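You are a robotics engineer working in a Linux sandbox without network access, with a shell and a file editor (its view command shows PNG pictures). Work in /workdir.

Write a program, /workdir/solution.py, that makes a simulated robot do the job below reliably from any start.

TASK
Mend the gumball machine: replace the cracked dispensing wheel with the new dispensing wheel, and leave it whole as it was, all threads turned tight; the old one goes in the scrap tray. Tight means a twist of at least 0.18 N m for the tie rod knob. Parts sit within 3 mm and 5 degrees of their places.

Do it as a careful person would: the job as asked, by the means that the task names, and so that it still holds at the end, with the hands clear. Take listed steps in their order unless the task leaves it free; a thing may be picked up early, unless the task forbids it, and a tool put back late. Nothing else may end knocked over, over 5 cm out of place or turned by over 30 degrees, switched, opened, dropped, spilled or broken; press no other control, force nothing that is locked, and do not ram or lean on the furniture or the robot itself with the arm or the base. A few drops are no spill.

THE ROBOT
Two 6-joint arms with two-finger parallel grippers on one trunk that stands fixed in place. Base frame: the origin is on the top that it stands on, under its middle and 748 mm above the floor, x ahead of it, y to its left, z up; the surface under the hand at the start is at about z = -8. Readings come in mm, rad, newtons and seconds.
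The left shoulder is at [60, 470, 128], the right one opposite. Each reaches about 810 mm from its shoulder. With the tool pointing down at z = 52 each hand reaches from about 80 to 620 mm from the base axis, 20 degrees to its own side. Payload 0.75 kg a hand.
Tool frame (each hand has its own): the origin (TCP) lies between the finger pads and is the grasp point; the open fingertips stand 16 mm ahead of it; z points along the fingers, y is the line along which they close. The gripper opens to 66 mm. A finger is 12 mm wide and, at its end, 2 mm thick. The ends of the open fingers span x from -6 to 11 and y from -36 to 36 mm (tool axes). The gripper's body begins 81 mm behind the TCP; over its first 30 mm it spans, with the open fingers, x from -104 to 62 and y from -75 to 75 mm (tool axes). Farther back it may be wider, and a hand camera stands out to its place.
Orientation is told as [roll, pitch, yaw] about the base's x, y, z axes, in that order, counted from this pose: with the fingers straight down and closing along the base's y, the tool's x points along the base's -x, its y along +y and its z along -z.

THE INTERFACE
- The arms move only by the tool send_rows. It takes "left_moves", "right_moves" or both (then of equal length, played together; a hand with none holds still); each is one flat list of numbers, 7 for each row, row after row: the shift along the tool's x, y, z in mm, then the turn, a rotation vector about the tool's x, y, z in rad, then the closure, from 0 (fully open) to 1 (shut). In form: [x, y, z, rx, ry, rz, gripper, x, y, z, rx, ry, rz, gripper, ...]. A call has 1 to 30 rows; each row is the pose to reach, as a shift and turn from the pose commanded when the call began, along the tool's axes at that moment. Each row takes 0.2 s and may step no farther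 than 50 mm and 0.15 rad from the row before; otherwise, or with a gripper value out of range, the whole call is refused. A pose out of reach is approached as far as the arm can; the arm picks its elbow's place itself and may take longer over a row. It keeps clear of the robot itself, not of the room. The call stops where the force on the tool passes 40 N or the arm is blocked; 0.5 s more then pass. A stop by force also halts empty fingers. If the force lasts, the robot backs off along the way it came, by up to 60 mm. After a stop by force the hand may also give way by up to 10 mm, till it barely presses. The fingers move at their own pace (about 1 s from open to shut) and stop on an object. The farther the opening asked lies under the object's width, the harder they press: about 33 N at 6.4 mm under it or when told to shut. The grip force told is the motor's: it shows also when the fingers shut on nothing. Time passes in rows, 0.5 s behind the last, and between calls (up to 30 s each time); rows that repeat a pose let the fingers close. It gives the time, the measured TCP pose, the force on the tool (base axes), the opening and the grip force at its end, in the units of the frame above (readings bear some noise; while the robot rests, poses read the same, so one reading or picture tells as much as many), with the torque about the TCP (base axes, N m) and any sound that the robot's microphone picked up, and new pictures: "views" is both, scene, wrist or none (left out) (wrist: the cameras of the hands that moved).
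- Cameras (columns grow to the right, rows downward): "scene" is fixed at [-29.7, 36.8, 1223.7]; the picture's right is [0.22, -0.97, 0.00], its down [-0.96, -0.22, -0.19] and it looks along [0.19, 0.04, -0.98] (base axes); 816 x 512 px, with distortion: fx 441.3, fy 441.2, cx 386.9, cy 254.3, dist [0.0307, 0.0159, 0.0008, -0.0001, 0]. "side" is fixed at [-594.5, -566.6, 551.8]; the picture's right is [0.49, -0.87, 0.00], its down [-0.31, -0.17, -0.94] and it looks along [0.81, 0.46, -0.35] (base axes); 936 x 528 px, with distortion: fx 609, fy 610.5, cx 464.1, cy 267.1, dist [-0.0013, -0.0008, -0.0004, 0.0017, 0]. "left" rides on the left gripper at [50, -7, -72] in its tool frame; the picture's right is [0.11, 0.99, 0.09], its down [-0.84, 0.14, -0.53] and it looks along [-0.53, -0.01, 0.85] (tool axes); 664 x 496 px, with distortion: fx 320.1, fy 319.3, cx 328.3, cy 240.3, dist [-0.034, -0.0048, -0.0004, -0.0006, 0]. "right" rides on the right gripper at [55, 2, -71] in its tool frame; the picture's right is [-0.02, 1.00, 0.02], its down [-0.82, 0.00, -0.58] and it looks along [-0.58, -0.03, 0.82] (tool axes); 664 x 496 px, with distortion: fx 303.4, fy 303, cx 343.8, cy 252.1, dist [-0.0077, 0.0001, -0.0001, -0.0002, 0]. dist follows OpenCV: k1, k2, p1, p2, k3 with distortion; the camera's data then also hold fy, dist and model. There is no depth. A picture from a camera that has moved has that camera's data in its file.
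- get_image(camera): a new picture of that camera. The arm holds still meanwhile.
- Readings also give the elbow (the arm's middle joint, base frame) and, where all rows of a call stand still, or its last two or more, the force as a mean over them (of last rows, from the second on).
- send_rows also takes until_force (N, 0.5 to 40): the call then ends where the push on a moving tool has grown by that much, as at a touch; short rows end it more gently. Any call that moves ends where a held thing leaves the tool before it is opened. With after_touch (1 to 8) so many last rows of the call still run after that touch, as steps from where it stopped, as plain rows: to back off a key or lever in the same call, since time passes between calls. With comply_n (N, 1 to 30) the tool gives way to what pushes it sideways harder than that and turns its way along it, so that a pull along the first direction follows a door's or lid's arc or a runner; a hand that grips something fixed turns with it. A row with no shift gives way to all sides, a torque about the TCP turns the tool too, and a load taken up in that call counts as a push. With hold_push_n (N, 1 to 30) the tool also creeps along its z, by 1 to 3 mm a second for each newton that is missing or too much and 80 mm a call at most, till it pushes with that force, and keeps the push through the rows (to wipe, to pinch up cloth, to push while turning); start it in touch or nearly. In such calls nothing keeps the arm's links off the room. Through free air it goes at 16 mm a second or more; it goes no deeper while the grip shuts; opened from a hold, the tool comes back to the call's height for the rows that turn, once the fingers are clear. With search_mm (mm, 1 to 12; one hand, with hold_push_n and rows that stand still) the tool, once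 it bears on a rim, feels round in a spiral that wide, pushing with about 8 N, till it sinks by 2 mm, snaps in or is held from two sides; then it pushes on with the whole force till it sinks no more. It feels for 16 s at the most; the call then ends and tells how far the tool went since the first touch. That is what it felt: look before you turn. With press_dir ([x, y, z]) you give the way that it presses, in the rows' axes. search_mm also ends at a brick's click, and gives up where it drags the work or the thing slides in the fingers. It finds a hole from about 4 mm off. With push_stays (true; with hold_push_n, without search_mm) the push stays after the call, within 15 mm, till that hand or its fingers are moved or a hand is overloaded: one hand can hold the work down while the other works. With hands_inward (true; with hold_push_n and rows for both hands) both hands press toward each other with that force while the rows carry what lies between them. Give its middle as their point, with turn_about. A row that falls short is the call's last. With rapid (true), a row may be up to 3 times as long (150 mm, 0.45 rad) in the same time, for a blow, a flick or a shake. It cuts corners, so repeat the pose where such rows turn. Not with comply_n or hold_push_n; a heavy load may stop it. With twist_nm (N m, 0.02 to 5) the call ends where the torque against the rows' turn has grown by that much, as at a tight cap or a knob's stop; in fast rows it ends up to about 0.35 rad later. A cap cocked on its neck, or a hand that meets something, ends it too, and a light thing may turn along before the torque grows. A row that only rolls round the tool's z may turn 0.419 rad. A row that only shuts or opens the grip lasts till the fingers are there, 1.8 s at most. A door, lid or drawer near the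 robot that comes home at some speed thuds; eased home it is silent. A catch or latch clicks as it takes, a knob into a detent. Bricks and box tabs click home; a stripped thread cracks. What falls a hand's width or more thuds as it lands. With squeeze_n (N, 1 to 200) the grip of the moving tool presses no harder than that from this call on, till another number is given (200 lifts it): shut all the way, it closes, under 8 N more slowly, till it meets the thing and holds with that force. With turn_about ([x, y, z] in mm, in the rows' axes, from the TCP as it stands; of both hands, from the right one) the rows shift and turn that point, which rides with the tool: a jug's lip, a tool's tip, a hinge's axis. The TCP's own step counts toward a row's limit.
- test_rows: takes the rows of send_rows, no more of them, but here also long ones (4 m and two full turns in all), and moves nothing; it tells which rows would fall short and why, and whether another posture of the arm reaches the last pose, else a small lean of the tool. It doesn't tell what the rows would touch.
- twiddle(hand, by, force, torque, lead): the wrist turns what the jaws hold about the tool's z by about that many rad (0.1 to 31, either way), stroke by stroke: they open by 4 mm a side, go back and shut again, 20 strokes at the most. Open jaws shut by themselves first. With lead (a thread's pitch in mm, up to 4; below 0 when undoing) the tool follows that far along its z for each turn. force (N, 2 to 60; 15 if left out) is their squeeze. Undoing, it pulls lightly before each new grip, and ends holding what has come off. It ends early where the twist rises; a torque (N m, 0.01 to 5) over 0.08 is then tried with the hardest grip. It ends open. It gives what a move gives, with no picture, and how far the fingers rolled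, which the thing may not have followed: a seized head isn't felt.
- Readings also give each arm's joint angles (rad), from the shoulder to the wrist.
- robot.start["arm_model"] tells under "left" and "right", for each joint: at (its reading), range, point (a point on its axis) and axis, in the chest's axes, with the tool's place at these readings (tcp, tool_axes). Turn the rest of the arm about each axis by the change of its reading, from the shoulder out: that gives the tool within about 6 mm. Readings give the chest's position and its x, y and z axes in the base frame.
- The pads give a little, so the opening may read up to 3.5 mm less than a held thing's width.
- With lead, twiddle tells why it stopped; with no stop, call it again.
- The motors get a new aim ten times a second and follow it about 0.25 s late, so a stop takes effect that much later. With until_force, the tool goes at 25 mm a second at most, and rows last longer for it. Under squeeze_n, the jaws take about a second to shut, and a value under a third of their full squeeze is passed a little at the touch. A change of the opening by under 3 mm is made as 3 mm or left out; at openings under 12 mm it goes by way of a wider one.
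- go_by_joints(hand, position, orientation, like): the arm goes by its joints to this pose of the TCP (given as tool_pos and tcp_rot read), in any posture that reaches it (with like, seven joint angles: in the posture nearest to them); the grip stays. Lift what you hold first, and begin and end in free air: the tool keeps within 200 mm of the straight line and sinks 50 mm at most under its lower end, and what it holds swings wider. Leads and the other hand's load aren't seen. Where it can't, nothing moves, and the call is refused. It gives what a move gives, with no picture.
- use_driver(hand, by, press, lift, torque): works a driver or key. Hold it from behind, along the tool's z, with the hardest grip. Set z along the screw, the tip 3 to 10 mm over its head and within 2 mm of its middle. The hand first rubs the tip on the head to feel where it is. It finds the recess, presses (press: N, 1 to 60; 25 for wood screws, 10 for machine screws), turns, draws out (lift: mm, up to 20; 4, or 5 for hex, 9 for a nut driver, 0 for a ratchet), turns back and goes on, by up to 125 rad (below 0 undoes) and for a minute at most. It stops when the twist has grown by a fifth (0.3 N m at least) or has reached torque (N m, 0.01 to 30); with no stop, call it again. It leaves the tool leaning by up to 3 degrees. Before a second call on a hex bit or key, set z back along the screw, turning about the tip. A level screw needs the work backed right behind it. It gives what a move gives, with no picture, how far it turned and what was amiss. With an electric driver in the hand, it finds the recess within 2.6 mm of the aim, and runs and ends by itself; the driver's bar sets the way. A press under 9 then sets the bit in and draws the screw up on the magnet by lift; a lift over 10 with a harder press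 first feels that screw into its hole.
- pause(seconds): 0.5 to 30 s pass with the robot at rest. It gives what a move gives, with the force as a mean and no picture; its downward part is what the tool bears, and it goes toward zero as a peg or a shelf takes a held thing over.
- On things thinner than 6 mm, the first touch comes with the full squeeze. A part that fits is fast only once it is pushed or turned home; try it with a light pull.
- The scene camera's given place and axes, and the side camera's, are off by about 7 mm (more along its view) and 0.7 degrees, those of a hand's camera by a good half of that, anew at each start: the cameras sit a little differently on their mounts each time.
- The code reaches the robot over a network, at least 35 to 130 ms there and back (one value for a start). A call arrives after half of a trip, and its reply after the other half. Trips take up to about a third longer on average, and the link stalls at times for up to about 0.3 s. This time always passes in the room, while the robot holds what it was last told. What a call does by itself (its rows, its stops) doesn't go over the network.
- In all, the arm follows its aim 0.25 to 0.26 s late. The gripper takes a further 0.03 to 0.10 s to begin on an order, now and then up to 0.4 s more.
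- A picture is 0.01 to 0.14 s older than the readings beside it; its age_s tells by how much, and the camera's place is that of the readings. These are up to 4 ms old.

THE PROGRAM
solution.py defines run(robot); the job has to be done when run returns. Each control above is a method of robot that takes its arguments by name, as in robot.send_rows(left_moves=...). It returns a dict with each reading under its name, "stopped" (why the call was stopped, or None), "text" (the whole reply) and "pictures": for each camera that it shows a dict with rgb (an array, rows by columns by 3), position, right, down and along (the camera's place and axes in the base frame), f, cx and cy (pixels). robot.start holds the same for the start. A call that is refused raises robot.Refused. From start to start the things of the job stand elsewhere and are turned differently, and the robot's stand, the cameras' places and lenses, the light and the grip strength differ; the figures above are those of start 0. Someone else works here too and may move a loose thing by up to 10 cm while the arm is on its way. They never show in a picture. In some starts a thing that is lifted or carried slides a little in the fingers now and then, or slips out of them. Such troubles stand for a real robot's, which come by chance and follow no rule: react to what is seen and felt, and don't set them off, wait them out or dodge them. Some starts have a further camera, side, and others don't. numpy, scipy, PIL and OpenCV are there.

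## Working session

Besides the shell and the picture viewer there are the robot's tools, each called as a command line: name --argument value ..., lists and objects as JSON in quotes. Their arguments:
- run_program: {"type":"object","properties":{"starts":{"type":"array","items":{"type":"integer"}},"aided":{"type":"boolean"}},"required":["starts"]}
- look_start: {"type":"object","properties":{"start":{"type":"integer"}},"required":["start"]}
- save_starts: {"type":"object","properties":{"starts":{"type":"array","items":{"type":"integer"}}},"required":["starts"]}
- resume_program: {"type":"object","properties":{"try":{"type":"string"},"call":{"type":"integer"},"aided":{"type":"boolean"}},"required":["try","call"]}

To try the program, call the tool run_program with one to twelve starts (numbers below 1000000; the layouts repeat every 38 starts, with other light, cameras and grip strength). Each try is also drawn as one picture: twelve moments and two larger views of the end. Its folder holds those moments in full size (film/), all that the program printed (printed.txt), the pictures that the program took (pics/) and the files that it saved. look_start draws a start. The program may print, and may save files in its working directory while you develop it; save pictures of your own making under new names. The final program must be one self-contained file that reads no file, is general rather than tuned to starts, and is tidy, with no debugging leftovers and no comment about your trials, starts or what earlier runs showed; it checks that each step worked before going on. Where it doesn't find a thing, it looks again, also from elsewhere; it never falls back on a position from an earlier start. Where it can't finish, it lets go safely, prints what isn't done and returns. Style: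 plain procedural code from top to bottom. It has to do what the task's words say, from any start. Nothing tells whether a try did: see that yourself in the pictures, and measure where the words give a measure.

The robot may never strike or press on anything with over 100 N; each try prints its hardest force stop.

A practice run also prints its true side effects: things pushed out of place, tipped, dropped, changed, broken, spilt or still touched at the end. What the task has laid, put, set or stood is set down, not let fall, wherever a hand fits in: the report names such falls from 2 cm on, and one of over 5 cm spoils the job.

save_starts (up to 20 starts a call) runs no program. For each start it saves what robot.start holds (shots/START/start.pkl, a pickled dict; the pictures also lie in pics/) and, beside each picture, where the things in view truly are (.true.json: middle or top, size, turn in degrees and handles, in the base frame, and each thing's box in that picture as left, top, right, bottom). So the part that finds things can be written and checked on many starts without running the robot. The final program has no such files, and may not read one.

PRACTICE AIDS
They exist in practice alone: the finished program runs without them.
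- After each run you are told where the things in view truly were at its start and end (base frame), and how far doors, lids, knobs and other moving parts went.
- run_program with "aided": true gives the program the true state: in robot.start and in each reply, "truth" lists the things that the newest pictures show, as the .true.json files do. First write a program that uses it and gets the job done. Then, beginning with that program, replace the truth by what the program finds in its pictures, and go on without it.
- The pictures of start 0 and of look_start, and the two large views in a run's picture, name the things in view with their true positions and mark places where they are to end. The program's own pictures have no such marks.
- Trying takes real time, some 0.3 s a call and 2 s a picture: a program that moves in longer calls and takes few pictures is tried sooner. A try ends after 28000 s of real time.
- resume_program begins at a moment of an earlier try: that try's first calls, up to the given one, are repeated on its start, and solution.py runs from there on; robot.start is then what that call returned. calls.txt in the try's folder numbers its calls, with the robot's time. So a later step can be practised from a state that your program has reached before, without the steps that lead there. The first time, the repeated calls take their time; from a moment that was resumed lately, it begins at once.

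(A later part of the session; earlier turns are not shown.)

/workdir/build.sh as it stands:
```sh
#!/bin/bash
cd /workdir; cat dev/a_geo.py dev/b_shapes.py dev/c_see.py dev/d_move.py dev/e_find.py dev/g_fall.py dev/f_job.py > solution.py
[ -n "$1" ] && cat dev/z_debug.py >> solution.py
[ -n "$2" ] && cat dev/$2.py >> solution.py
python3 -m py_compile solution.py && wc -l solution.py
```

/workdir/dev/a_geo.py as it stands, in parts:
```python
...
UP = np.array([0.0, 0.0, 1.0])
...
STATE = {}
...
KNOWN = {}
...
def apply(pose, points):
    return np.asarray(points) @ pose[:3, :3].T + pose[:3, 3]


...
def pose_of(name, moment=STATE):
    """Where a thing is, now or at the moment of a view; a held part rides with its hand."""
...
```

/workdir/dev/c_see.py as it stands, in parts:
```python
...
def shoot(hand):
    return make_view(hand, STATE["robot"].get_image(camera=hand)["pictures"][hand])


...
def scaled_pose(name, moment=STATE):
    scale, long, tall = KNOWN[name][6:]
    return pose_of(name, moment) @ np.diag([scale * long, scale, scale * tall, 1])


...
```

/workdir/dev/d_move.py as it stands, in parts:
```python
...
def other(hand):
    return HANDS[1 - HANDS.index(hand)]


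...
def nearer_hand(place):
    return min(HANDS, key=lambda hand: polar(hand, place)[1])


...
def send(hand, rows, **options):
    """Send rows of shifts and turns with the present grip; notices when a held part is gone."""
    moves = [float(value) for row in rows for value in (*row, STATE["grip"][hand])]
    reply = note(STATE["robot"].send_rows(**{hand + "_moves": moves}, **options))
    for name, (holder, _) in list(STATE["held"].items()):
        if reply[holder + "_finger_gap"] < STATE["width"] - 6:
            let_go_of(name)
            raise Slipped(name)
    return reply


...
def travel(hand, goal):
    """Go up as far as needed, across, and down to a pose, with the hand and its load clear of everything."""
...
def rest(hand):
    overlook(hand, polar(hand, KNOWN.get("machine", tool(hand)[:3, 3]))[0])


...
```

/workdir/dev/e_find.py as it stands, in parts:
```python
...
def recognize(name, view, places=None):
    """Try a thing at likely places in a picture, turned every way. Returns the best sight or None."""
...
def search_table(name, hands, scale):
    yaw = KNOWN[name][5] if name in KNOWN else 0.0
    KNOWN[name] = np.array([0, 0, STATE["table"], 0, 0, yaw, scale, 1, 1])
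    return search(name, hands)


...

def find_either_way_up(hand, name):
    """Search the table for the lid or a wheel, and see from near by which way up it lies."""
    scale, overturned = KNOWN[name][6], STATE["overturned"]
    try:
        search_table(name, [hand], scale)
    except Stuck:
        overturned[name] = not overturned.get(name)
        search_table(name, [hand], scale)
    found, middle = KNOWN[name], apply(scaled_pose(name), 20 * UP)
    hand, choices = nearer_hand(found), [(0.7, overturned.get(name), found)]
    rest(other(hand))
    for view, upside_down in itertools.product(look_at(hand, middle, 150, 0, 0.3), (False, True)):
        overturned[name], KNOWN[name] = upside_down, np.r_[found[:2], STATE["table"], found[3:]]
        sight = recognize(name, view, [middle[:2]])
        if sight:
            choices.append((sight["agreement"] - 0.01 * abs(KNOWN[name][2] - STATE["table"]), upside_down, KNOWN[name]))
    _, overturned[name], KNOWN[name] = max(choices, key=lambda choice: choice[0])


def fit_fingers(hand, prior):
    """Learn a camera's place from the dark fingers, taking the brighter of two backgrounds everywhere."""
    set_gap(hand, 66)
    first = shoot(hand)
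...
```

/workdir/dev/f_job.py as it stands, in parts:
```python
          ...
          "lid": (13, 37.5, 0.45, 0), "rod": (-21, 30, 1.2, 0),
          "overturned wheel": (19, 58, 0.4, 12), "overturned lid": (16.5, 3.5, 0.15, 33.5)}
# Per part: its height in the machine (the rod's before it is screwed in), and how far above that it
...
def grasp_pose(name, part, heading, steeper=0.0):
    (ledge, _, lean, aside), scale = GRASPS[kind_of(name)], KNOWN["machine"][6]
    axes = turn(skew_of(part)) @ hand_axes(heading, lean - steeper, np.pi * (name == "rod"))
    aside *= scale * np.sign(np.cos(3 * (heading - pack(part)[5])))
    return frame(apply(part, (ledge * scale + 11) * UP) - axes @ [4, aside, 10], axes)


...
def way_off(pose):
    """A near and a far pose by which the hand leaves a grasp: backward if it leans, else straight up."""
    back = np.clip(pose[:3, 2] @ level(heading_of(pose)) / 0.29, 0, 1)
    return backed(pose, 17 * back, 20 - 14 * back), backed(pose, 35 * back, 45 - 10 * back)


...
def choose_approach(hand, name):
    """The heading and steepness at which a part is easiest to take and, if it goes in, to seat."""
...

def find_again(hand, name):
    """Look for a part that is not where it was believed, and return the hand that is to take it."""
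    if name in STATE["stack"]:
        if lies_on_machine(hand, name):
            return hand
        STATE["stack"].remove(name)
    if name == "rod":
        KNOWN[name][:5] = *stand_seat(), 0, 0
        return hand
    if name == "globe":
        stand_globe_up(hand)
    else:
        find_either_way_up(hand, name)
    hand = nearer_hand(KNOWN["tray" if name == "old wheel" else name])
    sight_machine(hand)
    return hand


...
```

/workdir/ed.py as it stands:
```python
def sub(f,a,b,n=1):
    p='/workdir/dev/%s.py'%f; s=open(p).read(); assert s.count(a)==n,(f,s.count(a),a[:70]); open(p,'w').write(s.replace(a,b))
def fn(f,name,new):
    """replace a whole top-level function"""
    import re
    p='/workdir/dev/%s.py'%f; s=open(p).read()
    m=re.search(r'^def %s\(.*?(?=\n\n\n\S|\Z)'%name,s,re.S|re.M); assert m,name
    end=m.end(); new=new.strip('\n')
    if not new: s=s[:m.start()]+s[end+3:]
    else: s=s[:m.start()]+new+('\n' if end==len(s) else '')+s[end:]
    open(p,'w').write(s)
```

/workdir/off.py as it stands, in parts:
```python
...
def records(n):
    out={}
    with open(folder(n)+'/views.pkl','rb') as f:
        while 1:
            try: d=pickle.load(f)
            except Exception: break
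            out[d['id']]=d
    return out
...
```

resume_program --try "043_start66" --call 405 --aided true

```text
start 66: the program ran to its end; ended at 679 s after 70 calls; force stops 0; side effects: none; picture: runs/044_start66/film.png
truly, at the start (base frame, mm): new dispensing wheel middle [98.0, -224.0, 10.0], turned 97.0 degrees; machine globe middle [187.0, 0.0, 150.0], turned -78.0 degrees; machine lid middle [187.0, 0.0, 210.0], turned -78.0 degrees; tie rod knob middle [187.0, 0.0, 173.0], turned -78.0 degrees; cracked dispensing wheel middle [187.0, 0.0, 95.0], turned -78.0 degrees; gum scrap top [232.0, -263.0, -1.0], turned -80.0 degrees; machine leaflet middle [505.0, -227.0, 127.0], turned -87.0 degrees; scrap tray middle [232.0, -263.0, 13.0], turned -80.0 degrees; machine body middle [183.0, -1.0, 55.0], turned -78.0 degrees
truly, at the end (base frame, mm): new dispensing wheel middle [187.0, 1.0, 95.0], turned 42.0 degrees; machine globe middle [187.0, 1.0, 150.0], turned -76.0 degrees; machine lid middle [160.0, 279.0, 8.0], turned 61.0 degrees; tie rod knob middle [168.0, 343.0, 75.0], turned 153.0 degrees; cracked dispensing wheel middle [230.0, -264.0, 14.0], turned -141.0 degrees; gum scrap top [232.0, -263.0, -1.0], turned -80.0 degrees; machine body middle [182.0, 1.0, 55.0], turned -77.0 degrees; scrap tray middle [232.0, -263.0, 13.0], turned -80.0 degrees
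CRASH in trial
    transfer(find_again(nearer_hand(KNOWN["lid"]), "lid"), "lid", into_machine)
    ~~~~~~~~^^^^^^^^^^^^^^^^^^^^^^^^^^^^^^^^^^^^^^^^^^^^^^^^^^^^^^^^^^^^^^^^^^^
  File "solution.py", line 1752, in outer
    r = inner(*a, **k)
  File "solution.py", line 1443, in transfer
    raise Stuck("the %s does not stay where it belongs" % name)
<run_path>.Stuck: the lid does not stay where it belongs
```

```bash
cd /workdir && head -60 runs/044_start66/log.txt | cut -c1-190
```

```text
 553.7 #405  find_again(left lid)
 553.7 #405    find_either_way_up(left lid)
 553.7 #405      search(lid )
 553.7 #405        travel(left P[106.9 301.3 330. ] h-1.30 l0.12)
 555.5 #406          . l n6 P[108.8 300.3 330.6] h-1.30 l0.12 F[1.4, -1.3, 2.9] T[0.07, 0.06, 0.06] gap 65.9 gf 0 
 555.5 #407        recognize(lid v407) -> sight(0.98 n49) [161.2 276.5 -4.9 | 0.0 0.0 11.4 | 0.914 1.00 1.00] ERR [ 1.2 -2.5 -0.1] yaw 61.0 tilt 180
 555.5 #407        travel(left P[141.2 314.8 330. ] h-1.09 l0.11)
 557.7 #408          . l n6 P[140.8 312.2 329.5] h-1.09 l0.11 F[-0.8, 2.1, -4.0] T[-0.05, -0.03, -0.04] gap 65.9 gf 0 
 557.7 #409        locate(lid v409  20) -> sight(1.00 n41) [160.7 276.7 -4.8 | 0.0 0.0 11.4 | 0.914 1.00 1.00] ERR [ 0.7 -2.3  0. ] yaw 61.0 tilt 180
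 557.7 #409      search -> sight(1.00 n41) 
 557.7 #409    sight_machine(left)
 557.7 #410      watch_machine(right) -> sight(0.84 n57) [186.7 1.1 -4.6 | 0.0 0.0 12.6 | 0.914 1.00 1.00]
 557.7 #410      travel(left P[151.8 146.4 159.8] h-1.31 l0.60)
 561.6 #411        . l n14 P[154.3 149.  158.6] h-1.30 l0.59 F[1.3, -0.6, 2.1] T[0.1, 0.0, 0.04] gap 65.9 gf 0 
 561.6 #412      locate(machine v412  20) -> sight(1.00 n114) [186.6 1.6 -4.7 | 0.0 0.0 13.0 | 0.914 1.00 1.00]
 561.6 #412  find_again -> left 
 561.6 #412  transfer(left lid )
 561.6 #412    take(left lid)
 561.6 #412      travel(left P[122.6 272.5  63.3] h0.11 l0.70)
 567.2 #413        . l n20 P[122.5 270.8  65.5] h0.12 l0.70 F[1.2, 2.9, -0.4] T[-0.06, 0.08, -0.06] gap 55.9 gf 0 
 567.2 #414      recognize(lid v414 ) -> None [160.7 276.7 -4.8 | 0.0 0.0 11.4 | 0.914 1.00 1.00] ERR [ 0.7 -2.3  0. ] yaw 61.0 tilt 180
 567.2 #414    take -> False 
 567.2 #414    find_again(left lid)
 567.2 #414      find_either_way_up(left lid)
 567.2 #414        search(lid )
 567.2 #414          travel(left P[106.9 301.3 330. ] h-1.30 l0.12)
 572.3 #415            . l n20 P[104.6 301.1 328.2] h-1.30 l0.12 F[-1.0, 1.4, -4.2] T[-0.07, -0.04, 0.08] gap 65.9 gf 0 
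 572.3 #416          recognize(lid v416) -> sight(1.00 n49) [161.2 276.1 -4.8 | 0.0 0.0 11.4 | 0.914 1.00 1.00] ERR [ 1.2 -2.9 -0. ] yaw 61.0 tilt 180
 572.3 #416          travel(left P[141.  314.7 330. ] h-1.09 l0.11)
 574.5 #417            . l n6 P[140.4 315.8 330.6] h-1.09 l0.11 F[-1.3, 2.5, -3.4] T[-0.1, -0.04, 0.06] gap 65.9 gf 0 
 574.5 #418          locate(lid v418  20) -> sight(0.95 n41) [161.5 276.6 -4.6 | 0.0 0.0 11.4 | 0.914 1.00 1.00] ERR [ 1.5 -2.4  0.2] yaw 61.0 tilt 180
 574.5 #418        search -> sight(0.95 n41) 
 574.5 #418      sight_machine(left)
 574.5 #419        watch_machine(right) -> sight(0.82 n57) [186.6 1.6 -4.7 | 0.0 0.0 12.6 | 0.914 1.00 1.00]
 574.5 #419        travel(left P[151.7 146.9 159.7] h-1.31 l0.60)
 578.4 #420          . l n14 P[154.6 147.4 157.1] h-1.31 l0.59 F[0.2, -0.8, 3.3] T[0.08, 0.08, 0.03] gap 65.9 gf 0 
 578.4 #421        locate(machine v421  20) -> sight(0.99 n117) [186.5 1.8 -4.8 | 0.0 0.0 13.1 | 0.914 1.00 1.00]
 578.4 #421    find_again -> left 
 578.4 #421    take(left lid)
 578.4 #421      travel(left P[123.4 272.3  63.5] h0.11 l0.70)
 584.2 #422        . l n21 P[123.  270.5  64.5] h0.12 l0.70 F[0.0, -0.4, 1.5] T[0.05, 0.02, 0.01] gap 55.9 gf 0 
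 584.2 #423      recognize(lid v423 ) -> None [161.5 276.6 -4.6 | 0.0 0.0 11.4 | 0.914 1.00 1.00] ERR [ 1.5 -2.4  0.2] yaw 61.0 tilt 180
 584.2 #423    take -> False 
 584.2 #423    find_again(left lid)
 584.2 #423      find_either_way_up(left lid)
 584.2 #423        search(lid )
 584.2 #423          travel(left P[106.9 301.3 330. ] h-1.30 l0.12)
 589.5 #424            . l n20 P[107.5 300.9 325.8] h-1.31 l0.11 F[-1.1, 1.5, -4.2] T[-0.07, -0.06, 0.07] gap 65.9 gf 0 
 589.5 #425          recognize(lid v425) -> sight(0.98 n49) [161.5 276.3 -4.7 | 0.0 0.0 11.4 | 0.914 1.00 1.00] ERR [ 1.5 -2.7  0.1] yaw 61.0 tilt 180
 589.5 #425          travel(left P[141.3 314.9 330. ] h-1.09 l0.11)
 591.6 #426            . l n6 P[143.1 316.1 330.8] h-1.08 l0.11 F[-1.6, 3.2, -4.3] T[-0.07, 0.0, -0.03] gap 65.9 gf 0 
 591.6 #427          locate(lid v427  20) -> sight(1.00 n41) [160.8 277.1 -4.6 | 0.0 0.0 11.4 | 0.914 1.00 1.00] ERR [ 0.8 -1.9  0.2] yaw 61.0 tilt 180
 591.6 #427        search -> sight(1.00 n41) 
 591.6 #427      sight_machine(left)
 591.6 #428        watch_machine(right) -> sight(0.82 n57) [186.5 1.8 -4.8 | 0.0 0.0 12.5 | 0.914 1.00 1.00]
 591.6 #428        travel(left P[151.6 147.1 159.6] h-1.31 l0.60)
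 595.4 #429          . l n14 P[152.9 146.3 158. ] h-1.30 l0.59 F[0.4, -0.1, 2.1] T[0.09, 0.08, 0.05] gap 65.9 gf 0 
 595.4 #430        locate(machine v430  20) -> sight(0.99 n116) [186.8 1.6 -4.7 | 0.0 0.0 13.3 | 0.914 1.00 1.00]
 595.4 #430    find_again -> left 
 595.4 #430    take(left lid)
```

```bash
cd /workdir && python - <<'E'
from ed import *
fn('e_find','find_either_way_up','')
sub('f_job','''def find_again(hand, name):''','''def find_either_way_up(hand, name):
    """Search the table for the lid or a wheel, and see from near by which way up it lies."""
    scale, overturned = KNOWN[name][6], STATE["overturned"]
    try:
        search_table(name, [hand], scale)
    except Stuck:
        overturned[name] = not overturned.get(name)
        search_table(name, [hand], scale)
    found, middle = KNOWN[name], apply(scaled_pose(name), 20 * UP)
    hand, choices = nearer_hand(found), [(0.7, overturned.get(name), found)]
    rest(other(hand))
    travel(hand, way_off(grasp_pose(name, pose_of(name), *choose_approach(hand, name)))[1])
    view = shoot(hand)
    for way in (False, True):
        overturned[name], KNOWN[name] = way, np.r_[found[:2], STATE["table"], found[3:]]
        sight = recognize(name, view, [middle[:2]])
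        if sight:
            choices.append((sight["agreement"] - 0.01 * abs(KNOWN[name][2] - STATE["table"]), way, KNOWN[name]))
    _, overturned[name], KNOWN[name] = max(choices, key=lambda choice: choice[0])


def find_again(hand, name):''')
E
python resume.py 043_start66 405 body3
```

```text
1860 solution.py
```

resume_program --try "043_start66" --call 405 --aided true

```text
start 66: the program ran to its end; ended at 582 s after 20 calls; force stops 0; side effects: none; picture: runs/045_start66/film.png
truly, at the start (base frame, mm): new dispensing wheel middle [98.0, -224.0, 10.0], turned 97.0 degrees; machine globe middle [187.0, 0.0, 150.0], turned -78.0 degrees; machine lid middle [187.0, 0.0, 210.0], turned -78.0 degrees; tie rod knob middle [187.0, 0.0, 173.0], turned -78.0 degrees; cracked dispensing wheel middle [187.0, 0.0, 95.0], turned -78.0 degrees; gum scrap top [232.0, -263.0, -1.0], turned -80.0 degrees; machine leaflet middle [505.0, -227.0, 127.0], turned -87.0 degrees; scrap tray middle [232.0, -263.0, 13.0], turned -80.0 degrees; machine body middle [183.0, -1.0, 55.0], turned -78.0 degrees
truly, at the end (base frame, mm): new dispensing wheel middle [187.0, 1.0, 95.0], turned 42.0 degrees; machine globe middle [187.0, 1.0, 150.0], turned -76.0 degrees; machine lid middle [32.0, 238.0, 9.0], turned -134.0 degrees; tie rod knob middle [168.0, 343.0, 75.0], turned 153.0 degrees; cracked dispensing wheel middle [230.0, -264.0, 14.0], turned -141.0 degrees; gum scrap top [232.0, -263.0, -1.0], turned -80.0 degrees; machine body middle [182.0, 1.0, 55.0], turned -77.0 degrees; scrap tray middle [232.0, -263.0, 13.0], turned -80.0 degrees
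CRASH ool(hand)[:3, 3]))[0])
    ~~~~~~~~^^^^^^^^^^^^^^^^^^^^^^^^^^^^^^^^^^^^^^^^^^^^^^^^^^^^^^^^^^^^^^^
  File "solution.py", line 686, in overlook
    travel(hand, pose)
    ~~~~~~^^^^^^^^^^^^
  File "solution.py", line 1754, in outer
    r = inner(*a, **k)
  File "solution.py", line 677, in travel
    raise Stuck("the %s arm finds no free way" % hand)
<run_path>.Stuck: the left arm finds no free way
```

```bash
cd /workdir && head -70 runs/045_start66/log.txt | cut -c1-190; python - <<'E'
from off import *
print(list(records(45)))
E
```

```text
 553.7 #405  find_again(left lid)
 553.7 #405    find_either_way_up(left lid)
 553.7 #405      search(lid )
 553.7 #405        travel(left P[106.9 301.3 330. ] h-1.30 l0.12)
 555.5 #406          . l n6 P[108.9 300.1 330.5] h-1.30 l0.12 F[1.5, -1.6, 2.7] T[0.04, 0.05, -0.01] gap 65.9 gf 0 
 555.5 #407        recognize(lid v407) -> sight(1.00 n49) [160.8 276.4 -4.8 | 0.0 0.0 11.4 | 0.914 1.00 1.00] ERR [ 0.8 -2.6 -0. ] yaw 61.0 tilt 180
 555.5 #407        travel(left P[140.9 314.6 330. ] h-1.09 l0.11)
 557.6 #408          . l n6 P[140.4 313.3 329.7] h-1.09 l0.11 F[-1.4, 1.5, -4.3] T[-0.02, -0.09, -0.04] gap 65.9 gf 0 
 557.6 #409        locate(lid v409  20) -> sight(1.00 n41) [160.6 277.2 -4.7 | 0.0 0.0 11.4 | 0.914 1.00 1.00] ERR [ 0.6 -1.8  0.1] yaw 61.0 tilt 180
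 557.6 #409      search -> sight(1.00 n41) 
 557.6 #409      travel(left P[122.4 273.   63.4] h0.11 l0.70)
 563.1 #410        . l n21 P[121.4 274.4  65.3] h0.12 l0.70 F[-0.9, -1.3, 1.6] T[0.06, 0.0, 0.02] gap 65.9 gf 0 
 563.1 #411      recognize(lid v411 ) -> None [160.6 277.2 -5.0 | 0.0 0.0 11.4 | 0.914 1.00 1.00] ERR [ 0.6 -1.8 -0.2] yaw 61.0 tilt 180
 563.1 #411      recognize(lid v411 ) -> sight(0.98 n102) OVT [159.7 279.4 -5.4 | 0.0 0.0 11.4 | 0.914 1.00 1.00] ERR [-0.3  0.4 -0.6] yaw 61.0 tilt 180
 563.1 #411    sight_machine(left)
 563.1 #412      watch_machine(right) -> sight(0.84 n57) [186.5 1.4 -4.6 | 0.0 0.0 12.4 | 0.914 1.00 1.00]
 563.1 #412      travel(left P[151.6 146.7 159.8] h-1.31 l0.60)
 568.4 #413        . l n20 P[151.1 147.  157. ] h-1.31 l0.59 F[-2.2, 3.2, -2.1] T[-0.05, 0.0, -0.01] gap 65.9 gf 0 
 568.4 #414      locate(machine v414  20) -> sight(0.99 n116) [187.3 1.7 -4.7 | 0.0 0.0 13.2 | 0.914 1.00 1.00]
 568.4 #414  find_again -> left 
 568.4 #414  transfer(left lid )
 568.4 #414    take(left lid)
 568.4 #414      travel(left P[126.8 289.1  71. ] h-1.39 l0.15)
 571.8 #415        . l n11 P[130.6 285.3  70.8] h-1.40 l0.15 F[-0.2, -1.4, 2.6] T[0.05, 0.03, 0.04] gap 25.7 gf 0 
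 571.8 #416      recognize(lid v416 ) -> sight(0.82 n89) OVT [159.1 279.4 -4.7 | 0.0 0.0 11.4 | 0.914 1.00 1.00] ERR [-0.9  0.4  0.1] yaw 61.0 tilt 180
 571.8 #416      settle(left P[129.4 271.5  47.8] h-1.39 l0.15 2.00)
 573.4 #417        . l n4 P[128.3 273.8  45.9] h-1.39 l0.15 F[0.7, -0.3, 2.1] T[0.08, 0.05, -0.05] gap 25.7 gf 0 
 574.3 #418        . l n1 P[128.8 274.7  45.1] h-1.38 l0.14 F[-0.4, 2.0, -0.2] T[0.07, 0.04, -0.03] gap 25.7 gf 0 
 575.1 #419        . l n1 P[128.2 272.7  46.9] h-1.39 l0.15 F[0.3, 0.7, -2.5] T[0.01, -0.01, 0.0] gap 25.7 gf 0 
 575.1 #419      settle(left P[129.4 271.5  31.8] h-1.39 l0.15 1.10 5.00)
 576.6 #420        . l n4 P[129.3 270.2  32.5] h-1.39 l0.16 F[0.9, -0.9, 2.9] T[0.05, -0.01, 0.04] gap 25.7 gf 0 
 577.4 #421        . l n1 P[127.  271.3  31.2] h-1.40 l0.15 F[-0.7, -0.9, 0.9] T[-0.02, -0.07, 0.02] gap 25.7 gf 0 
 578.3 #422        . l n1 P[129.2 270.7  32. ] h-1.39 l0.15 F[-1.0, 0.8, -1.6] T[-0.02, 0.0, -0.08] gap 25.7 gf 0 
 579.5 #423      . l n1 P[130.  270.8  32.5] h-1.39 l0.15 F[-1.7, 1.3, -0.2] T[0.09, -0.01, -0.04] gap 2.4 gf 33 
 579.5 #423    take -> True 
 579.5 #423    lift(left lid)
 580.7 #424      . l n3 P[130.1 270.5  46.7] h-1.39 l0.15 F[-0.8, 0.4, -3.2] T[-0.06, 0.04, -0.02] gap 2.4 gf 33 
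 580.7 #424    turn_over(left lid)
 580.7 #424      sight_machine(right)
 580.7 #424        travel(left P[106. 301. 330.] h-1.31 l0.12)
 582.2 #425          . l n11 P[130.4 271.7 165.7] h-1.38 l0.15 F[-0.6, 1.1, -3.4] T[-0.06, -0.03, 0.02] gap 0.0 gf 26 !! ['stopped in row 4 (left hand): the held thing left the tool; the com
 582.2 #425  Traceback (most recent call last):
  File "solution.py", line 1857, in run
    mend([""] * 6)
    ~~~~^^^^^^^^^^
  File "solution.py", line 1842, in mend
    trial(todo)
    ~~~~~^^^^^^
  File "solution.py", line 1833, in trial
    transfer(find_again(nearer_hand(KNOWN["lid"]), "lid"), "lid", into_machine)
    ~~~~~~~~^^^^^^^^^^^^^^^^^^^^^^^^^^^^^^^^^^^^^^^^^^^^^^^^^^^^^^^^^^^^^^^^^^^
  File "solution.py", line 1754, in outer
    r = inner(*a, **k)
  File "solution.py", line 1432, in transfer
    hand = turn_over(hand, name)
  File "solution.py", line 1754, in outer
    r = inner(*a, **k)
  File "solution.py", line 1408, in turn_over
    sight_machine(taker)
    ~~~~~~~~~~~~~^^^^^^^
  File "solution.py", line 1754, in outer
    r = inner(*a, **k)
  File "solution.py", line 891, in sight_machine
    rest(other(hand))
    ~~~~^^^^^^^^^^^^^
  File "solution.py", line 690, in rest
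    overlook(hand, polar(hand, KNOWN.get("machine", tool(hand)[:3, 3]))[0])
    ~~~~~~~~^^^^^^^^^^^^^^^^^^^^^^^^^^^^^^^^^^^^^^^^^^^^^^^^^^^^^^^^^^^^^^^
  File "solution.py", line 686, in overlook
    travel(hand, pose)
[407, 409, 411, 412, 414, 416]
```

View /workdir/runs/045_start66/film.png

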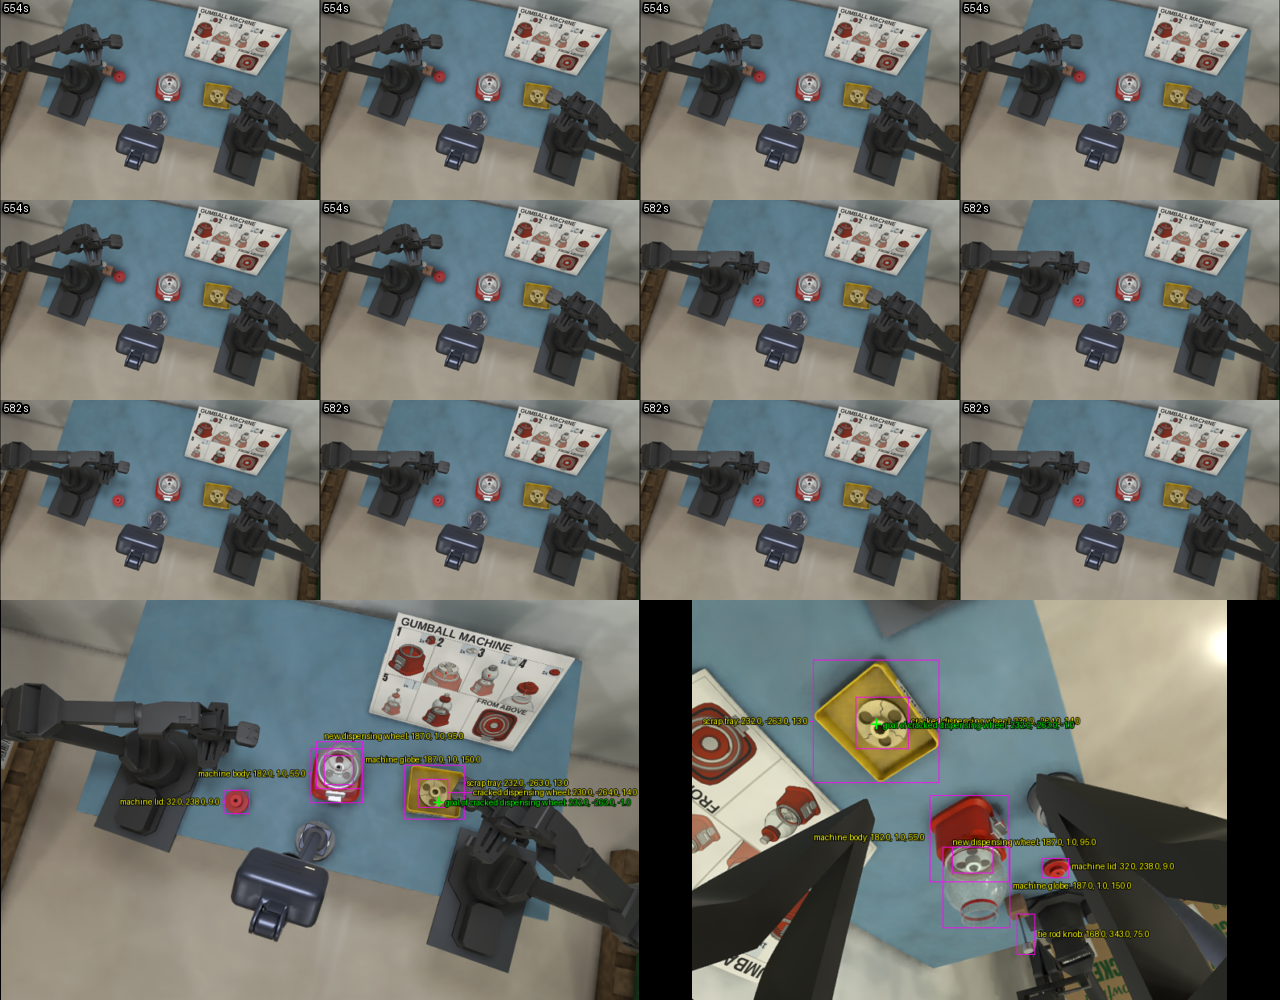

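```bash
cd /workdir && grep "#425" runs/045_start66/log.txt | head -1; grep -h "left the tool" runs/043_*/log.txt | cut -c1-260; grep -c "left the tool" runs/043_*/log.txt; python off.py 45 2 640 411 416:lid
```

```text
 582.2 #425          . l n11 P[130.4 271.7 165.7] h-1.38 l0.15 F[-0.6, 1.1, -3.4] T[-0.06, -0.03, 0.02] gap 0.0 gf 26 !! ['stopped in row 4 (left hand): the held thing left the tool; the commanded pose is now the measured one']
 490.2 #364          . l n9 P[ 60.  182.9 264. ] h-1.27 l0.45 F[0.4, -0.4, 1.4] T[0.1, 0.05, -0.01] gap 0.0 gf 26 !! ['heard: thud', 'stopped in row 8 (left hand): the held thing left the tool; the commanded pose is now the measured one']
 390.5 #273          . r n13 P[ 251.9 -112.3  163. ] h1.19 l0.30 F[0.6, 0.3, 1.0] T[-0.05, 0.06, 0.01] gap 0.0 gf 26 !! ['stopped in row 6 (right hand): the held thing left the tool; the commanded pose is now the measured one']
 356.9 #253      . r n8 P[187.3   0.5 148. ] h1.32 l0.31 F[0.3, -0.2, -0.2] T[0.03, -0.01, 0.04] gap 0.0 gf 23 !! ['stopped in row 6 (right hand): the held thing left the tool; the commanded pose is now the measured one']
 444.7 #338          . l n13 P[309.6 121.4 253.1] h-0.96 l0.44 F[-0.9, 1.3, -0.6] T[-0.09, -0.07, 0.01] gap 0.0 gf 25 !! ['stopped in row 6 (left hand): the held thing left the tool; the commanded pose is now the measured one']
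runs/043_start57/log.txt:0
runs/043_start59/log.txt:1
runs/043_start60/log.txt:0
runs/043_start62/log.txt:0
runs/043_start63/log.txt:1
runs/043_start65/log.txt:0
runs/043_start66/log.txt:1
runs/043_start67/log.txt:0
runs/043_start68/log.txt:1
runs/043_start70/log.txt:0
runs/043_start71/log.txt:0
runs/043_start72/log.txt:0
```

View /workdir/pics/c.png

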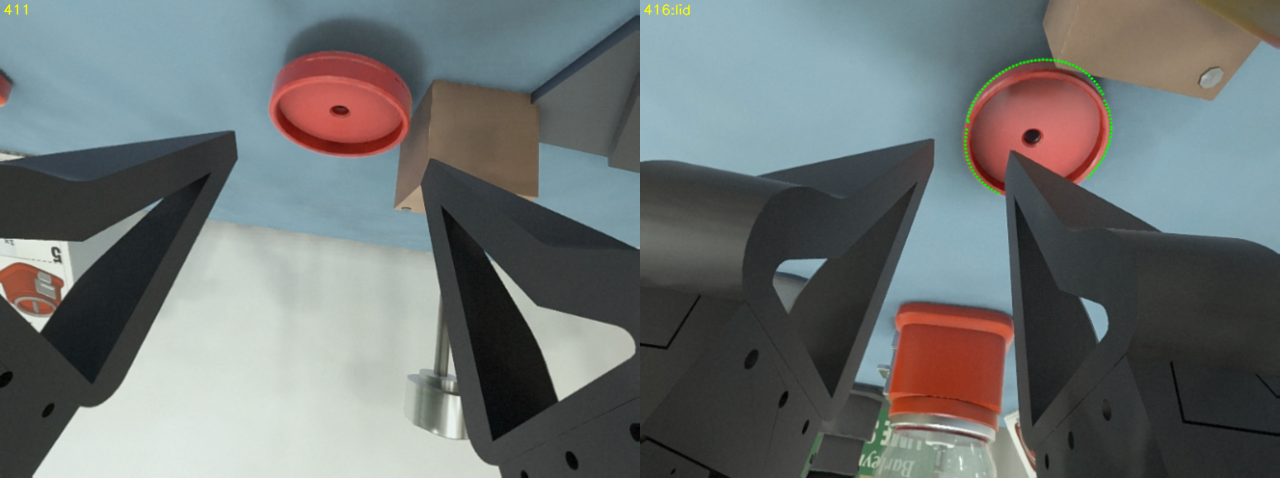

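```bash
cd /workdir && python - <<'E'
from ed import *
sub('d_move','''< STATE["width"] - 6:''','''< max(STATE["width"] - 6, 0.8):''')
sub('f_job','''"overturned lid": (16.5, 3.5, 0.15, 33.5)''','''"overturned lid": (14, 3.5, 0.15, 33.5)''')
E
python resume.py 043_start66 405 body3
```

```text
1860 solution.py
```

resume_program --try "043_start66" --call 405 --aided true

```text
start 66: the program ran to its end; ended at 682 s after 82 calls; force stops 0; side effects: none; picture: runs/046_start66/film.png
truly, at the start (base frame, mm): new dispensing wheel middle [98.0, -224.0, 10.0], turned 97.0 degrees; machine globe middle [187.0, 0.0, 150.0], turned -78.0 degrees; machine lid middle [187.0, 0.0, 210.0], turned -78.0 degrees; tie rod knob middle [187.0, 0.0, 173.0], turned -78.0 degrees; cracked dispensing wheel middle [187.0, 0.0, 95.0], turned -78.0 degrees; gum scrap top [232.0, -263.0, -1.0], turned -80.0 degrees; machine leaflet middle [505.0, -227.0, 127.0], turned -87.0 degrees; scrap tray middle [232.0, -263.0, 13.0], turned -80.0 degrees; machine body middle [183.0, -1.0, 55.0], turned -78.0 degrees
truly, at the end (base frame, mm): new dispensing wheel middle [187.0, 1.0, 95.0], turned 42.0 degrees; machine globe middle [187.0, 4.0, 150.0], turned -76.0 degrees; machine lid middle [186.0, 5.0, 210.0], turned 134.0 degrees; tie rod knob middle [168.0, 343.0, 75.0], turned 153.0 degrees; cracked dispensing wheel middle [230.0, -264.0, 14.0], turned -141.0 degrees; gum scrap top [232.0, -263.0, -1.0], turned -80.0 degrees; scrap tray middle [232.0, -263.0, 13.0], turned -80.0 degrees; machine body middle [182.0, 1.0, 55.0], turned -77.0 degrees
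The lid slipped out of the fingers.
The lid slipped out of the fingers.
```

```bash
cd /workdir && sed -n 22,110p runs/046_start66/log.txt | cut -c1-180; python - <<'E'
from off import *
print(list(records(46)))
E
```

```text
 568.6 #414    take(left lid)
 568.6 #414      travel(left P[126.8 289.1  68.8] h-1.39 l0.15)
 572.0 #415        . l n11 P[131.2 285.1  69.5] h-1.39 l0.15 F[-0.2, -1.4, 2.6] T[0.05, 0.03, 0.04] gap 25.7 gf 0 
 572.0 #416      recognize(lid v416 ) -> sight(0.84 n95) OVT [159.1 279.5 -4.8 | 0.0 0.0 11.4 | 0.914 1.00 1.00] ERR [-0.9  0.5  0. ] yaw 61.0 tilt 180
 572.0 #416      settle(left P[129.4 271.5  45.5] h-1.39 l0.15 2.00)
 573.6 #417        . l n4 P[128.4 274.6  43.8] h-1.39 l0.15 F[0.8, -0.3, 2.1] T[0.07, 0.06, -0.04] gap 25.7 gf 0 
 574.5 #418        . l n1 P[128.3 275.5  41.8] h-1.39 l0.14 F[-2.5, 2.4, -0.1] T[0.06, 0.0, 0.02] gap 25.7 gf 0 
 575.3 #419        . l n1 P[128.6 272.8  44.4] h-1.38 l0.14 F[0.8, 0.9, -2.6] T[-0.02, -0.01, -0.07] gap 25.7 gf 0 
 575.3 #419      settle(left P[129.4 271.5  29.5] h-1.39 l0.15 1.10 5.00)
 576.5 #420        . l n3 P[129.6 270.8  30.1] h-1.39 l0.15 F[0.6, -1.0, 2.9] T[0.04, 0.0, 0.03] gap 25.7 gf 0 
 577.8 #421      . l n1 P[129.4 271.2  29. ] h-1.39 l0.15 F[0.8, -1.6, 4.8] T[0.11, -0.02, 0.05] gap 2.4 gf 33 
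 577.8 #421    take -> True 
 577.8 #421    lift(left lid)
 579.1 #422      . l n3 P[130.  270.   43.8] h-1.38 l0.15 F[0.7, 1.2, -3.6] T[-0.04, 0.0, -0.03] gap 2.4 gf 33 
 579.1 #422    turn_over(left lid)
 579.1 #422      sight_machine(right)
 579.1 #422        travel(left P[105.9 301.  330. ] h-1.31 l0.12)
 582.0 #423          . l n11 P[105.3 304.9 329. ] h-1.31 l0.12 F[1.2, 1.8, -5.4] T[-0.08, 0.03, -0.06] gap 2.4 gf 33 
 582.0 #424        watch_machine(left) -> None [187.2 1.4 -4.6 | 0.0 0.0 13.1 | 0.914 1.00 1.00]
 582.0 #424        travel(right P[ 165.  -126.4  200.5] h1.31 l0.60)
 585.0 #425          . r n9 P[ 168.9 -127.7  199.7] h1.31 l0.60 F[-1.1, 1.9, 1.9] T[-0.05, 0.0, -0.05] gap 65.9 gf 0 
 585.0 #426        locate(machine v426  20) -> sight(0.80 n117) [187.2 1.3 -4.8 | 0.0 0.0 12.7 | 0.914 1.00 1.00]
 585.0 #426      travel(right P[ 105.6 -301.1  330. ] h1.31 l0.12)
 587.7 #427        . r n9 P[ 103.9 -299.1  329.3] h1.30 l0.13 F[2.2, 0.6, -2.6] T[0.04, -0.04, 0.05] gap 65.9 gf 0 
 587.7 #427      travel(left P[150.  20. 420.] h-1.57 l1.33)
 593.7 #428        . l n30 P[133.8 148.  378. ] h0.22 l0.77 F[-0.5, -0.3, 0.2] T[-0.08, 0.0, 0.0] gap 0.0 gf 26 !! ['heard: thud', 'stopped in row 24 (left hand): the held thing le
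 595.0 #429    . l n1 P[133.8 148.  378. ] h0.22 l0.77 F[-0.2, 2.6, -1.8] T[-0.1, 0.01, -0.02] gap 24.0 gf 0 
 597.0 #430    . l n7 P[133.4 147.9 422.3] h0.21 l0.77 F[-0.5, 2.4, -4.7] T[-0.1, -0.02, -0.04] gap 24.0 gf 0 
 597.0 #430    find_again(left lid)
 597.0 #430      find_either_way_up(left lid)
 597.0 #430        search(lid )
 597.0 #430          travel(left P[106.9 301.3 330. ] h-1.30 l0.12)
 603.1 #431            . l n23 P[105.8 299.9 330.6] h-1.29 l0.13 F[1.1, -1.7, 3.2] T[-0.01, 0.03, 0.05] gap 65.9 gf 0 
 603.1 #432          recognize(lid v432) -> sight(1.00 n39) [-3.6 167.0 -4.9 | 0.0 0.0 102.3 | 0.914 1.00 1.00] ERR [ 0.4  0.  -0.1] yaw -138.0 tilt 0
 603.1 #432          travel(left P[ 21.1 284.5 330. ] h-1.78 l0.12)
 606.0 #433            . l n10 P[ 19.5 286.2 330. ] h-1.80 l0.12 F[1.9, 1.9, -3.6] T[0.04, 0.03, -0.07] gap 65.9 gf 0 
 606.0 #434          locate(lid v434  20) -> sight(1.00 n33) [-5.0 167.2 -5.0 | 0.0 0.0 102.3 | 0.914 1.00 1.00] ERR [-1.   0.2 -0.2] yaw -138.0 tilt 0
 606.0 #434        search -> sight(1.00 n33) 
 606.0 #434        travel(left P[-27.7 194.8  63.7] h-0.88 l0.45)
 609.7 #435          . l n12 P[-29.3 195.7  63.3] h-0.89 l0.45 F[0.1, 0.2, 2.4] T[0.05, 0.01, 0.0] gap 65.9 gf 0 
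 609.7 #436        recognize(lid v436 ) -> sight(0.99 n99) [-5.0 167.3 -5.2 | 0.0 0.0 102.3 | 0.914 1.00 1.00] ERR [-1.   0.3 -0.4] yaw -138.0 tilt 0
 609.7 #436        recognize(lid v436 ) -> None OVT [-5.0 167.2 -5.0 | 0.0 0.0 102.3 | 0.914 1.00 1.00] ERR [-1.   0.2 -0.2] yaw -138.0 tilt 0
 609.7 #436      sight_machine(left)
 609.7 #437        watch_machine(right) -> sight(0.81 n57) [187.5 1.4 -4.8 | 0.0 0.0 12.5 | 0.914 1.00 1.00]
 609.7 #437        travel(left P[152.4 146.6 159.6] h-1.31 l0.60)
 612.7 #438          . l n9 P[148.9 147.7 159.3] h-1.31 l0.59 F[-1.3, -0.2, -3.6] T[-0.02, 0.01, 0.05] gap 65.9 gf 0 
 612.7 #439        locate(machine v439  20) -> sight(0.99 n114) [186.4 2.5 -5.4 | 0.0 0.0 13.0 | 0.914 1.00 1.00]
 612.7 #439    find_again -> left 
 612.7 #439    take(left lid)
 612.7 #439      travel(left P[-27.7 194.9  63.4] h-0.88 l0.45)
 616.0 #440        . l n9 P[-23.9 192.1  65.9] h-0.88 l0.47 F[2.8, 3.4, -0.5] T[0.0, 0.05, -0.03] gap 55.9 gf 0 
 616.0 #441      recognize(lid v441 ) -> sight(0.97 n102) [-5.1 166.8 -5.9 | 0.0 0.0 102.3 | 0.914 1.00 1.00] ERR [-1.1 -0.2 -1.1] yaw -138.0 tilt 0
 616.0 #441      settle(left P[-16.4 180.5  33.7] h-0.88 l0.45 2.00)
 617.8 #442        . l n5 P[-17.1 180.8  32.1] h-0.87 l0.45 F[0.0, -1.9, 2.1] T[0.04, -0.05, 0.01] gap 55.9 gf 0 
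 617.8 #442      settle(left P[ -5.6 167.3  27.7] h-0.88 l0.45 1.10 5.00)
 619.3 #443        . l n4 P[ -5.8 167.4  26.2] h-0.88 l0.45 F[-0.1, 3.5, 0.9] T[0.03, -0.01, 0.09] gap 55.9 gf 0 
 620.5 #444      . l n1 P[ -4.6 165.8  26.1] h-0.89 l0.45 F[3.1, 3.3, 1.0] T[0.01, 0.09, -0.02] gap 34.6 gf 33 
 620.5 #444    take -> True 
 620.5 #444    lift(left lid)
 621.8 #445      . l n3 P[ -3.7 167.1  37.5] h-0.89 l0.45 F[0.5, 0.3, -4.3] T[-0.07, 0.07, 0.03] gap 34.6 gf 34 
 621.8 #445    into_machine(left lid)
 621.8 #445      put(left lid  [0.23]  4.00  )
 621.8 #445        travel(left P[185.2   2.5 252.3] h-2.44 l0.45)
 624.0 #446          . l n28 P[ -1.2 169.8 170.5] h-0.88 l0.45 F[-1.3, -1.9, 0.8] T[0.11, -0.03, -0.02] gap 0.0 gf 22 !! ['stopped in row 5 (left hand): the held thing left the too
 625.5 #447    . l n1 P[ -1.2 169.7 170.5] h-0.88 l0.45 F[0.4, -1.8, 1.3] T[0.08, -0.01, 0.01] gap 57.0 gf 0 
 627.8 #448    . l n8 P[-22.8 195.9 204.2] h-0.89 l0.44 F[-0.4, 0.2, -1.9] T[-0.04, 0.07, -0.07] gap 57.0 gf 0 
 627.8 #448    find_again(left lid)
 627.8 #448      find_either_way_up(left lid)
 627.8 #448        search(lid )
 627.8 #448          travel(left P[106.9 301.3 330. ] h-1.30 l0.12)
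 630.6 #449            . l n10 P[105.5 306.  329.5] h-1.30 l0.13 F[-1.2, 1.0, -3.6] T[-0.07, -0.01, 0.07] gap 65.9 gf 0 
 630.6 #450          recognize(lid v450) -> sight(1.00 n38) [-6.2 162.8 -4.9 | 0.0 0.0 102.8 | 0.914 1.00 1.00] ERR [ 0.8 -0.2 -0.1] yaw -136.0 tilt 0
 630.6 #450          travel(left P[ 19.1 280.1 330. ] h-1.78 l0.12)
 633.6 #451            . l n10 P[ 21.1 279.6 330.5] h-1.78 l0.13 F[1.0, 1.6, -3.4] T[0.07, 0.02, -0.06] gap 65.9 gf 0 
 633.6 #452          locate(lid v452  20) -> sight(1.00 n38) [-6.7 162.8 -5.0 | 0.0 0.0 102.8 | 0.914 1.00 1.00] ERR [ 0.3 -0.2 -0.2] yaw -136.0 tilt 0
 633.6 #452        search -> sight(1.00 n38) 
 633.6 #452        travel(left P[-29.4 190.4  63.7] h-0.89 l0.45)
 637.2 #453          . l n12 P[-27.6 187.4  66.1] h-0.88 l0.46 F[0.4, -1.4, 2.3] T[0.06, 0.01, 0.03] gap 65.9 gf 0 
 637.2 #454        recognize(lid v454 ) -> sight(0.99 n102) [-7.4 163.2 -5.7 | 0.0 0.0 102.8 | 0.914 1.00 1.00] ERR [-0.4  0.2 -0.9] yaw -136.0 tilt 0
 637.2 #454        recognize(lid v454 ) -> None OVT [-6.7 162.8 -5.0 | 0.0 0.0 102.8 | 0.914 1.00 1.00] ERR [ 0.3 -0.2 -0.2] yaw -136.0 tilt 0
 637.2 #454      sight_machine(left)
 637.2 #455        watch_machine(right) -> sight(0.81 n57) [186.5 3.0 -5.4 | 0.0 0.0 12.7 | 0.914 1.00 1.00]
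 637.2 #455        travel(left P[151.5 148.3 159. ] h-1.31 l0.60)
 640.1 #456          . l n9 P[150.1 147.5 153.5] h-1.31 l0.59 F[-1.1, 0.9, -4.0] T[-0.08, -0.05, 0.02] gap 65.9 gf 0 
 640.1 #457        locate(machine v457  20) -> sight(0.99 n116) [186.8 1.4 -5.1 | 0.0 0.0 12.9 | 0.914 1.00 1.00]
 640.1 #457    find_again -> left 
 640.1 #457    take(left lid)
 640.1 #457      travel(left P[-30.  190.9  62.9] h-0.89 l0.45)
 643.5 #458        . l n9 P[-23.7 192.8  66.6] h-0.89 l0.47 F[2.8, 1.4, -1.1] T[-0.07, 0.02, -0.07] gap 55.9 gf 0 
[407, 409, 411, 412, 414, 416, 424, 426, 432, 434, 436, 437, 439, 441, 450, 452, 454, 455, 457, 459, 472, 473, 486]
```

```bash
cd /workdir && grep -c "left the tool" runs/033_start47/log.txt; grep "#20[0-9]" runs/033_start47/log.txt | cut -c1-170 | head -30; python resume.py 033_start47 206 body3
```

```text
0
 269.8 #200            . l n8 P[165.9 125.9 198.3] h-1.27 l0.60 F[2.3, -3.6, 2.3] T[0.09, 0.06, -0.01] gap 65.9 gf 0 
 269.8 #201          locate(machine v201  20) -> sight(0.91 n89) [203.1 -2.0 -6.9 | 0.0 0.0 2.4 | 0.923 1.00 1.00]
 269.8 #201        travel(left P[186.3  57.5 300.1] h-1.28 l0.45)
 272.1 #202          . l n8 P[184.   59.1 302.2] h-1.28 l0.46 F[-2.1, 4.3, -4.0] T[-0.09, 0.01, 0.06] gap 65.9 gf 0 
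 272.1 #204        recognize(lid v204 ) -> None [203.1 -2.0 196.3 | 0.0 0.0 2.6 | 0.923 1.00 1.00] ERR [ -58.9 -218.   203.2] yaw 170.0 tilt 180
 272.1 #204      search(lid )
 272.1 #204        travel(left P[106.7 301.5 330. ] h-1.30 l0.12)
 275.1 #205          . l n11 P[107.3 301.4 331.1] h-1.30 l0.13 F[1.4, -0.7, 1.2] T[-0.04, -0.02, -0.04] gap 65.9 gf 0 
 275.1 #206        recognize(lid v206) -> sight(1.00 n30) [268.3 211.6 -6.1 | 0.0 0.0 2.6 | 0.923 1.00 1.00] ERR [ 6.3 -4.4  0.8] yaw 170.0 tilt 180
 275.1 #206        travel(left P[193. 305. 330.] h-0.89 l0.12)
 277.9 #207          . l n10 P[191.9 307.4 330.2] h-0.89 l0.12 F[-2.9, 1.8, -3.6] T[0.05, -0.05, 0.06] gap 65.9 gf 0 
 277.9 #208        locate(lid v208  20) -> sight(0.87 n26) [266.5 210.8 -5.7 | 0.0 0.0 2.6 | 0.923 1.00 1.00] ERR [ 4.5 -5.2  1.2] yaw 170.0 tilt 180
 277.9 #208      search -> sight(0.87 n26) 
 277.9 #208      sight_machine(left)
 277.9 #209        watch_machine(right) -> sight(0.80 n51) [203.1 -1.9 -6.9 | 0.0 0.0 1.9 | 0.923 1.00 1.00]
 277.9 #209        travel(left P[167.2 124.1 194.8] h-1.28 l0.60)
1860 solution.py
```

resume_program --try "033_start47" --call 206 --aided true

```text
start 47: the program ran to its end; ended at 402 s after 76 calls; force stops 0; side effects: none; picture: runs/047_start47/film.png
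truly, at the start (base frame, mm): new dispensing wheel middle [85.0, -147.0, 8.0], turned 84.0 degrees; machine globe middle [202.0, 0.0, 149.0], turned -87.0 degrees; machine lid middle [202.0, 0.0, 210.0], turned -87.0 degrees; tie rod knob middle [202.0, 0.0, 172.0], turned -87.0 degrees; cracked dispensing wheel middle [202.0, 0.0, 94.0], turned -87.0 degrees; gum scrap top [204.0, -253.0, -3.0], turned -101.0 degrees; machine leaflet middle [422.0, -356.0, 116.0], turned -108.0 degrees; scrap tray middle [204.0, -253.0, 11.0], turned -101.0 degrees; machine body middle [197.0, -1.0, 53.0], turned -87.0 degrees
truly, at the end (base frame, mm): new dispensing wheel middle [85.0, -147.0, 8.0], turned 84.0 degrees; machine globe middle [202.0, 0.0, 149.0], turned -87.0 degrees; machine lid middle [202.0, -1.0, 210.0], turned -87.0 degrees; tie rod knob middle [236.0, 330.0, 74.0], turned 160.0 degrees; cracked dispensing wheel middle [202.0, -1.0, 94.0], turned -87.0 degrees; gum scrap top [204.0, -253.0, -3.0], turned -101.0 degrees; scrap tray middle [204.0, -253.0, 11.0], turned -101.0 degrees; machine leaflet middle [422.0, -356.0, 116.0], turned -108.0 degrees; machine body middle [197.0, -1.0, 53.0], turned -87.0 degrees
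```

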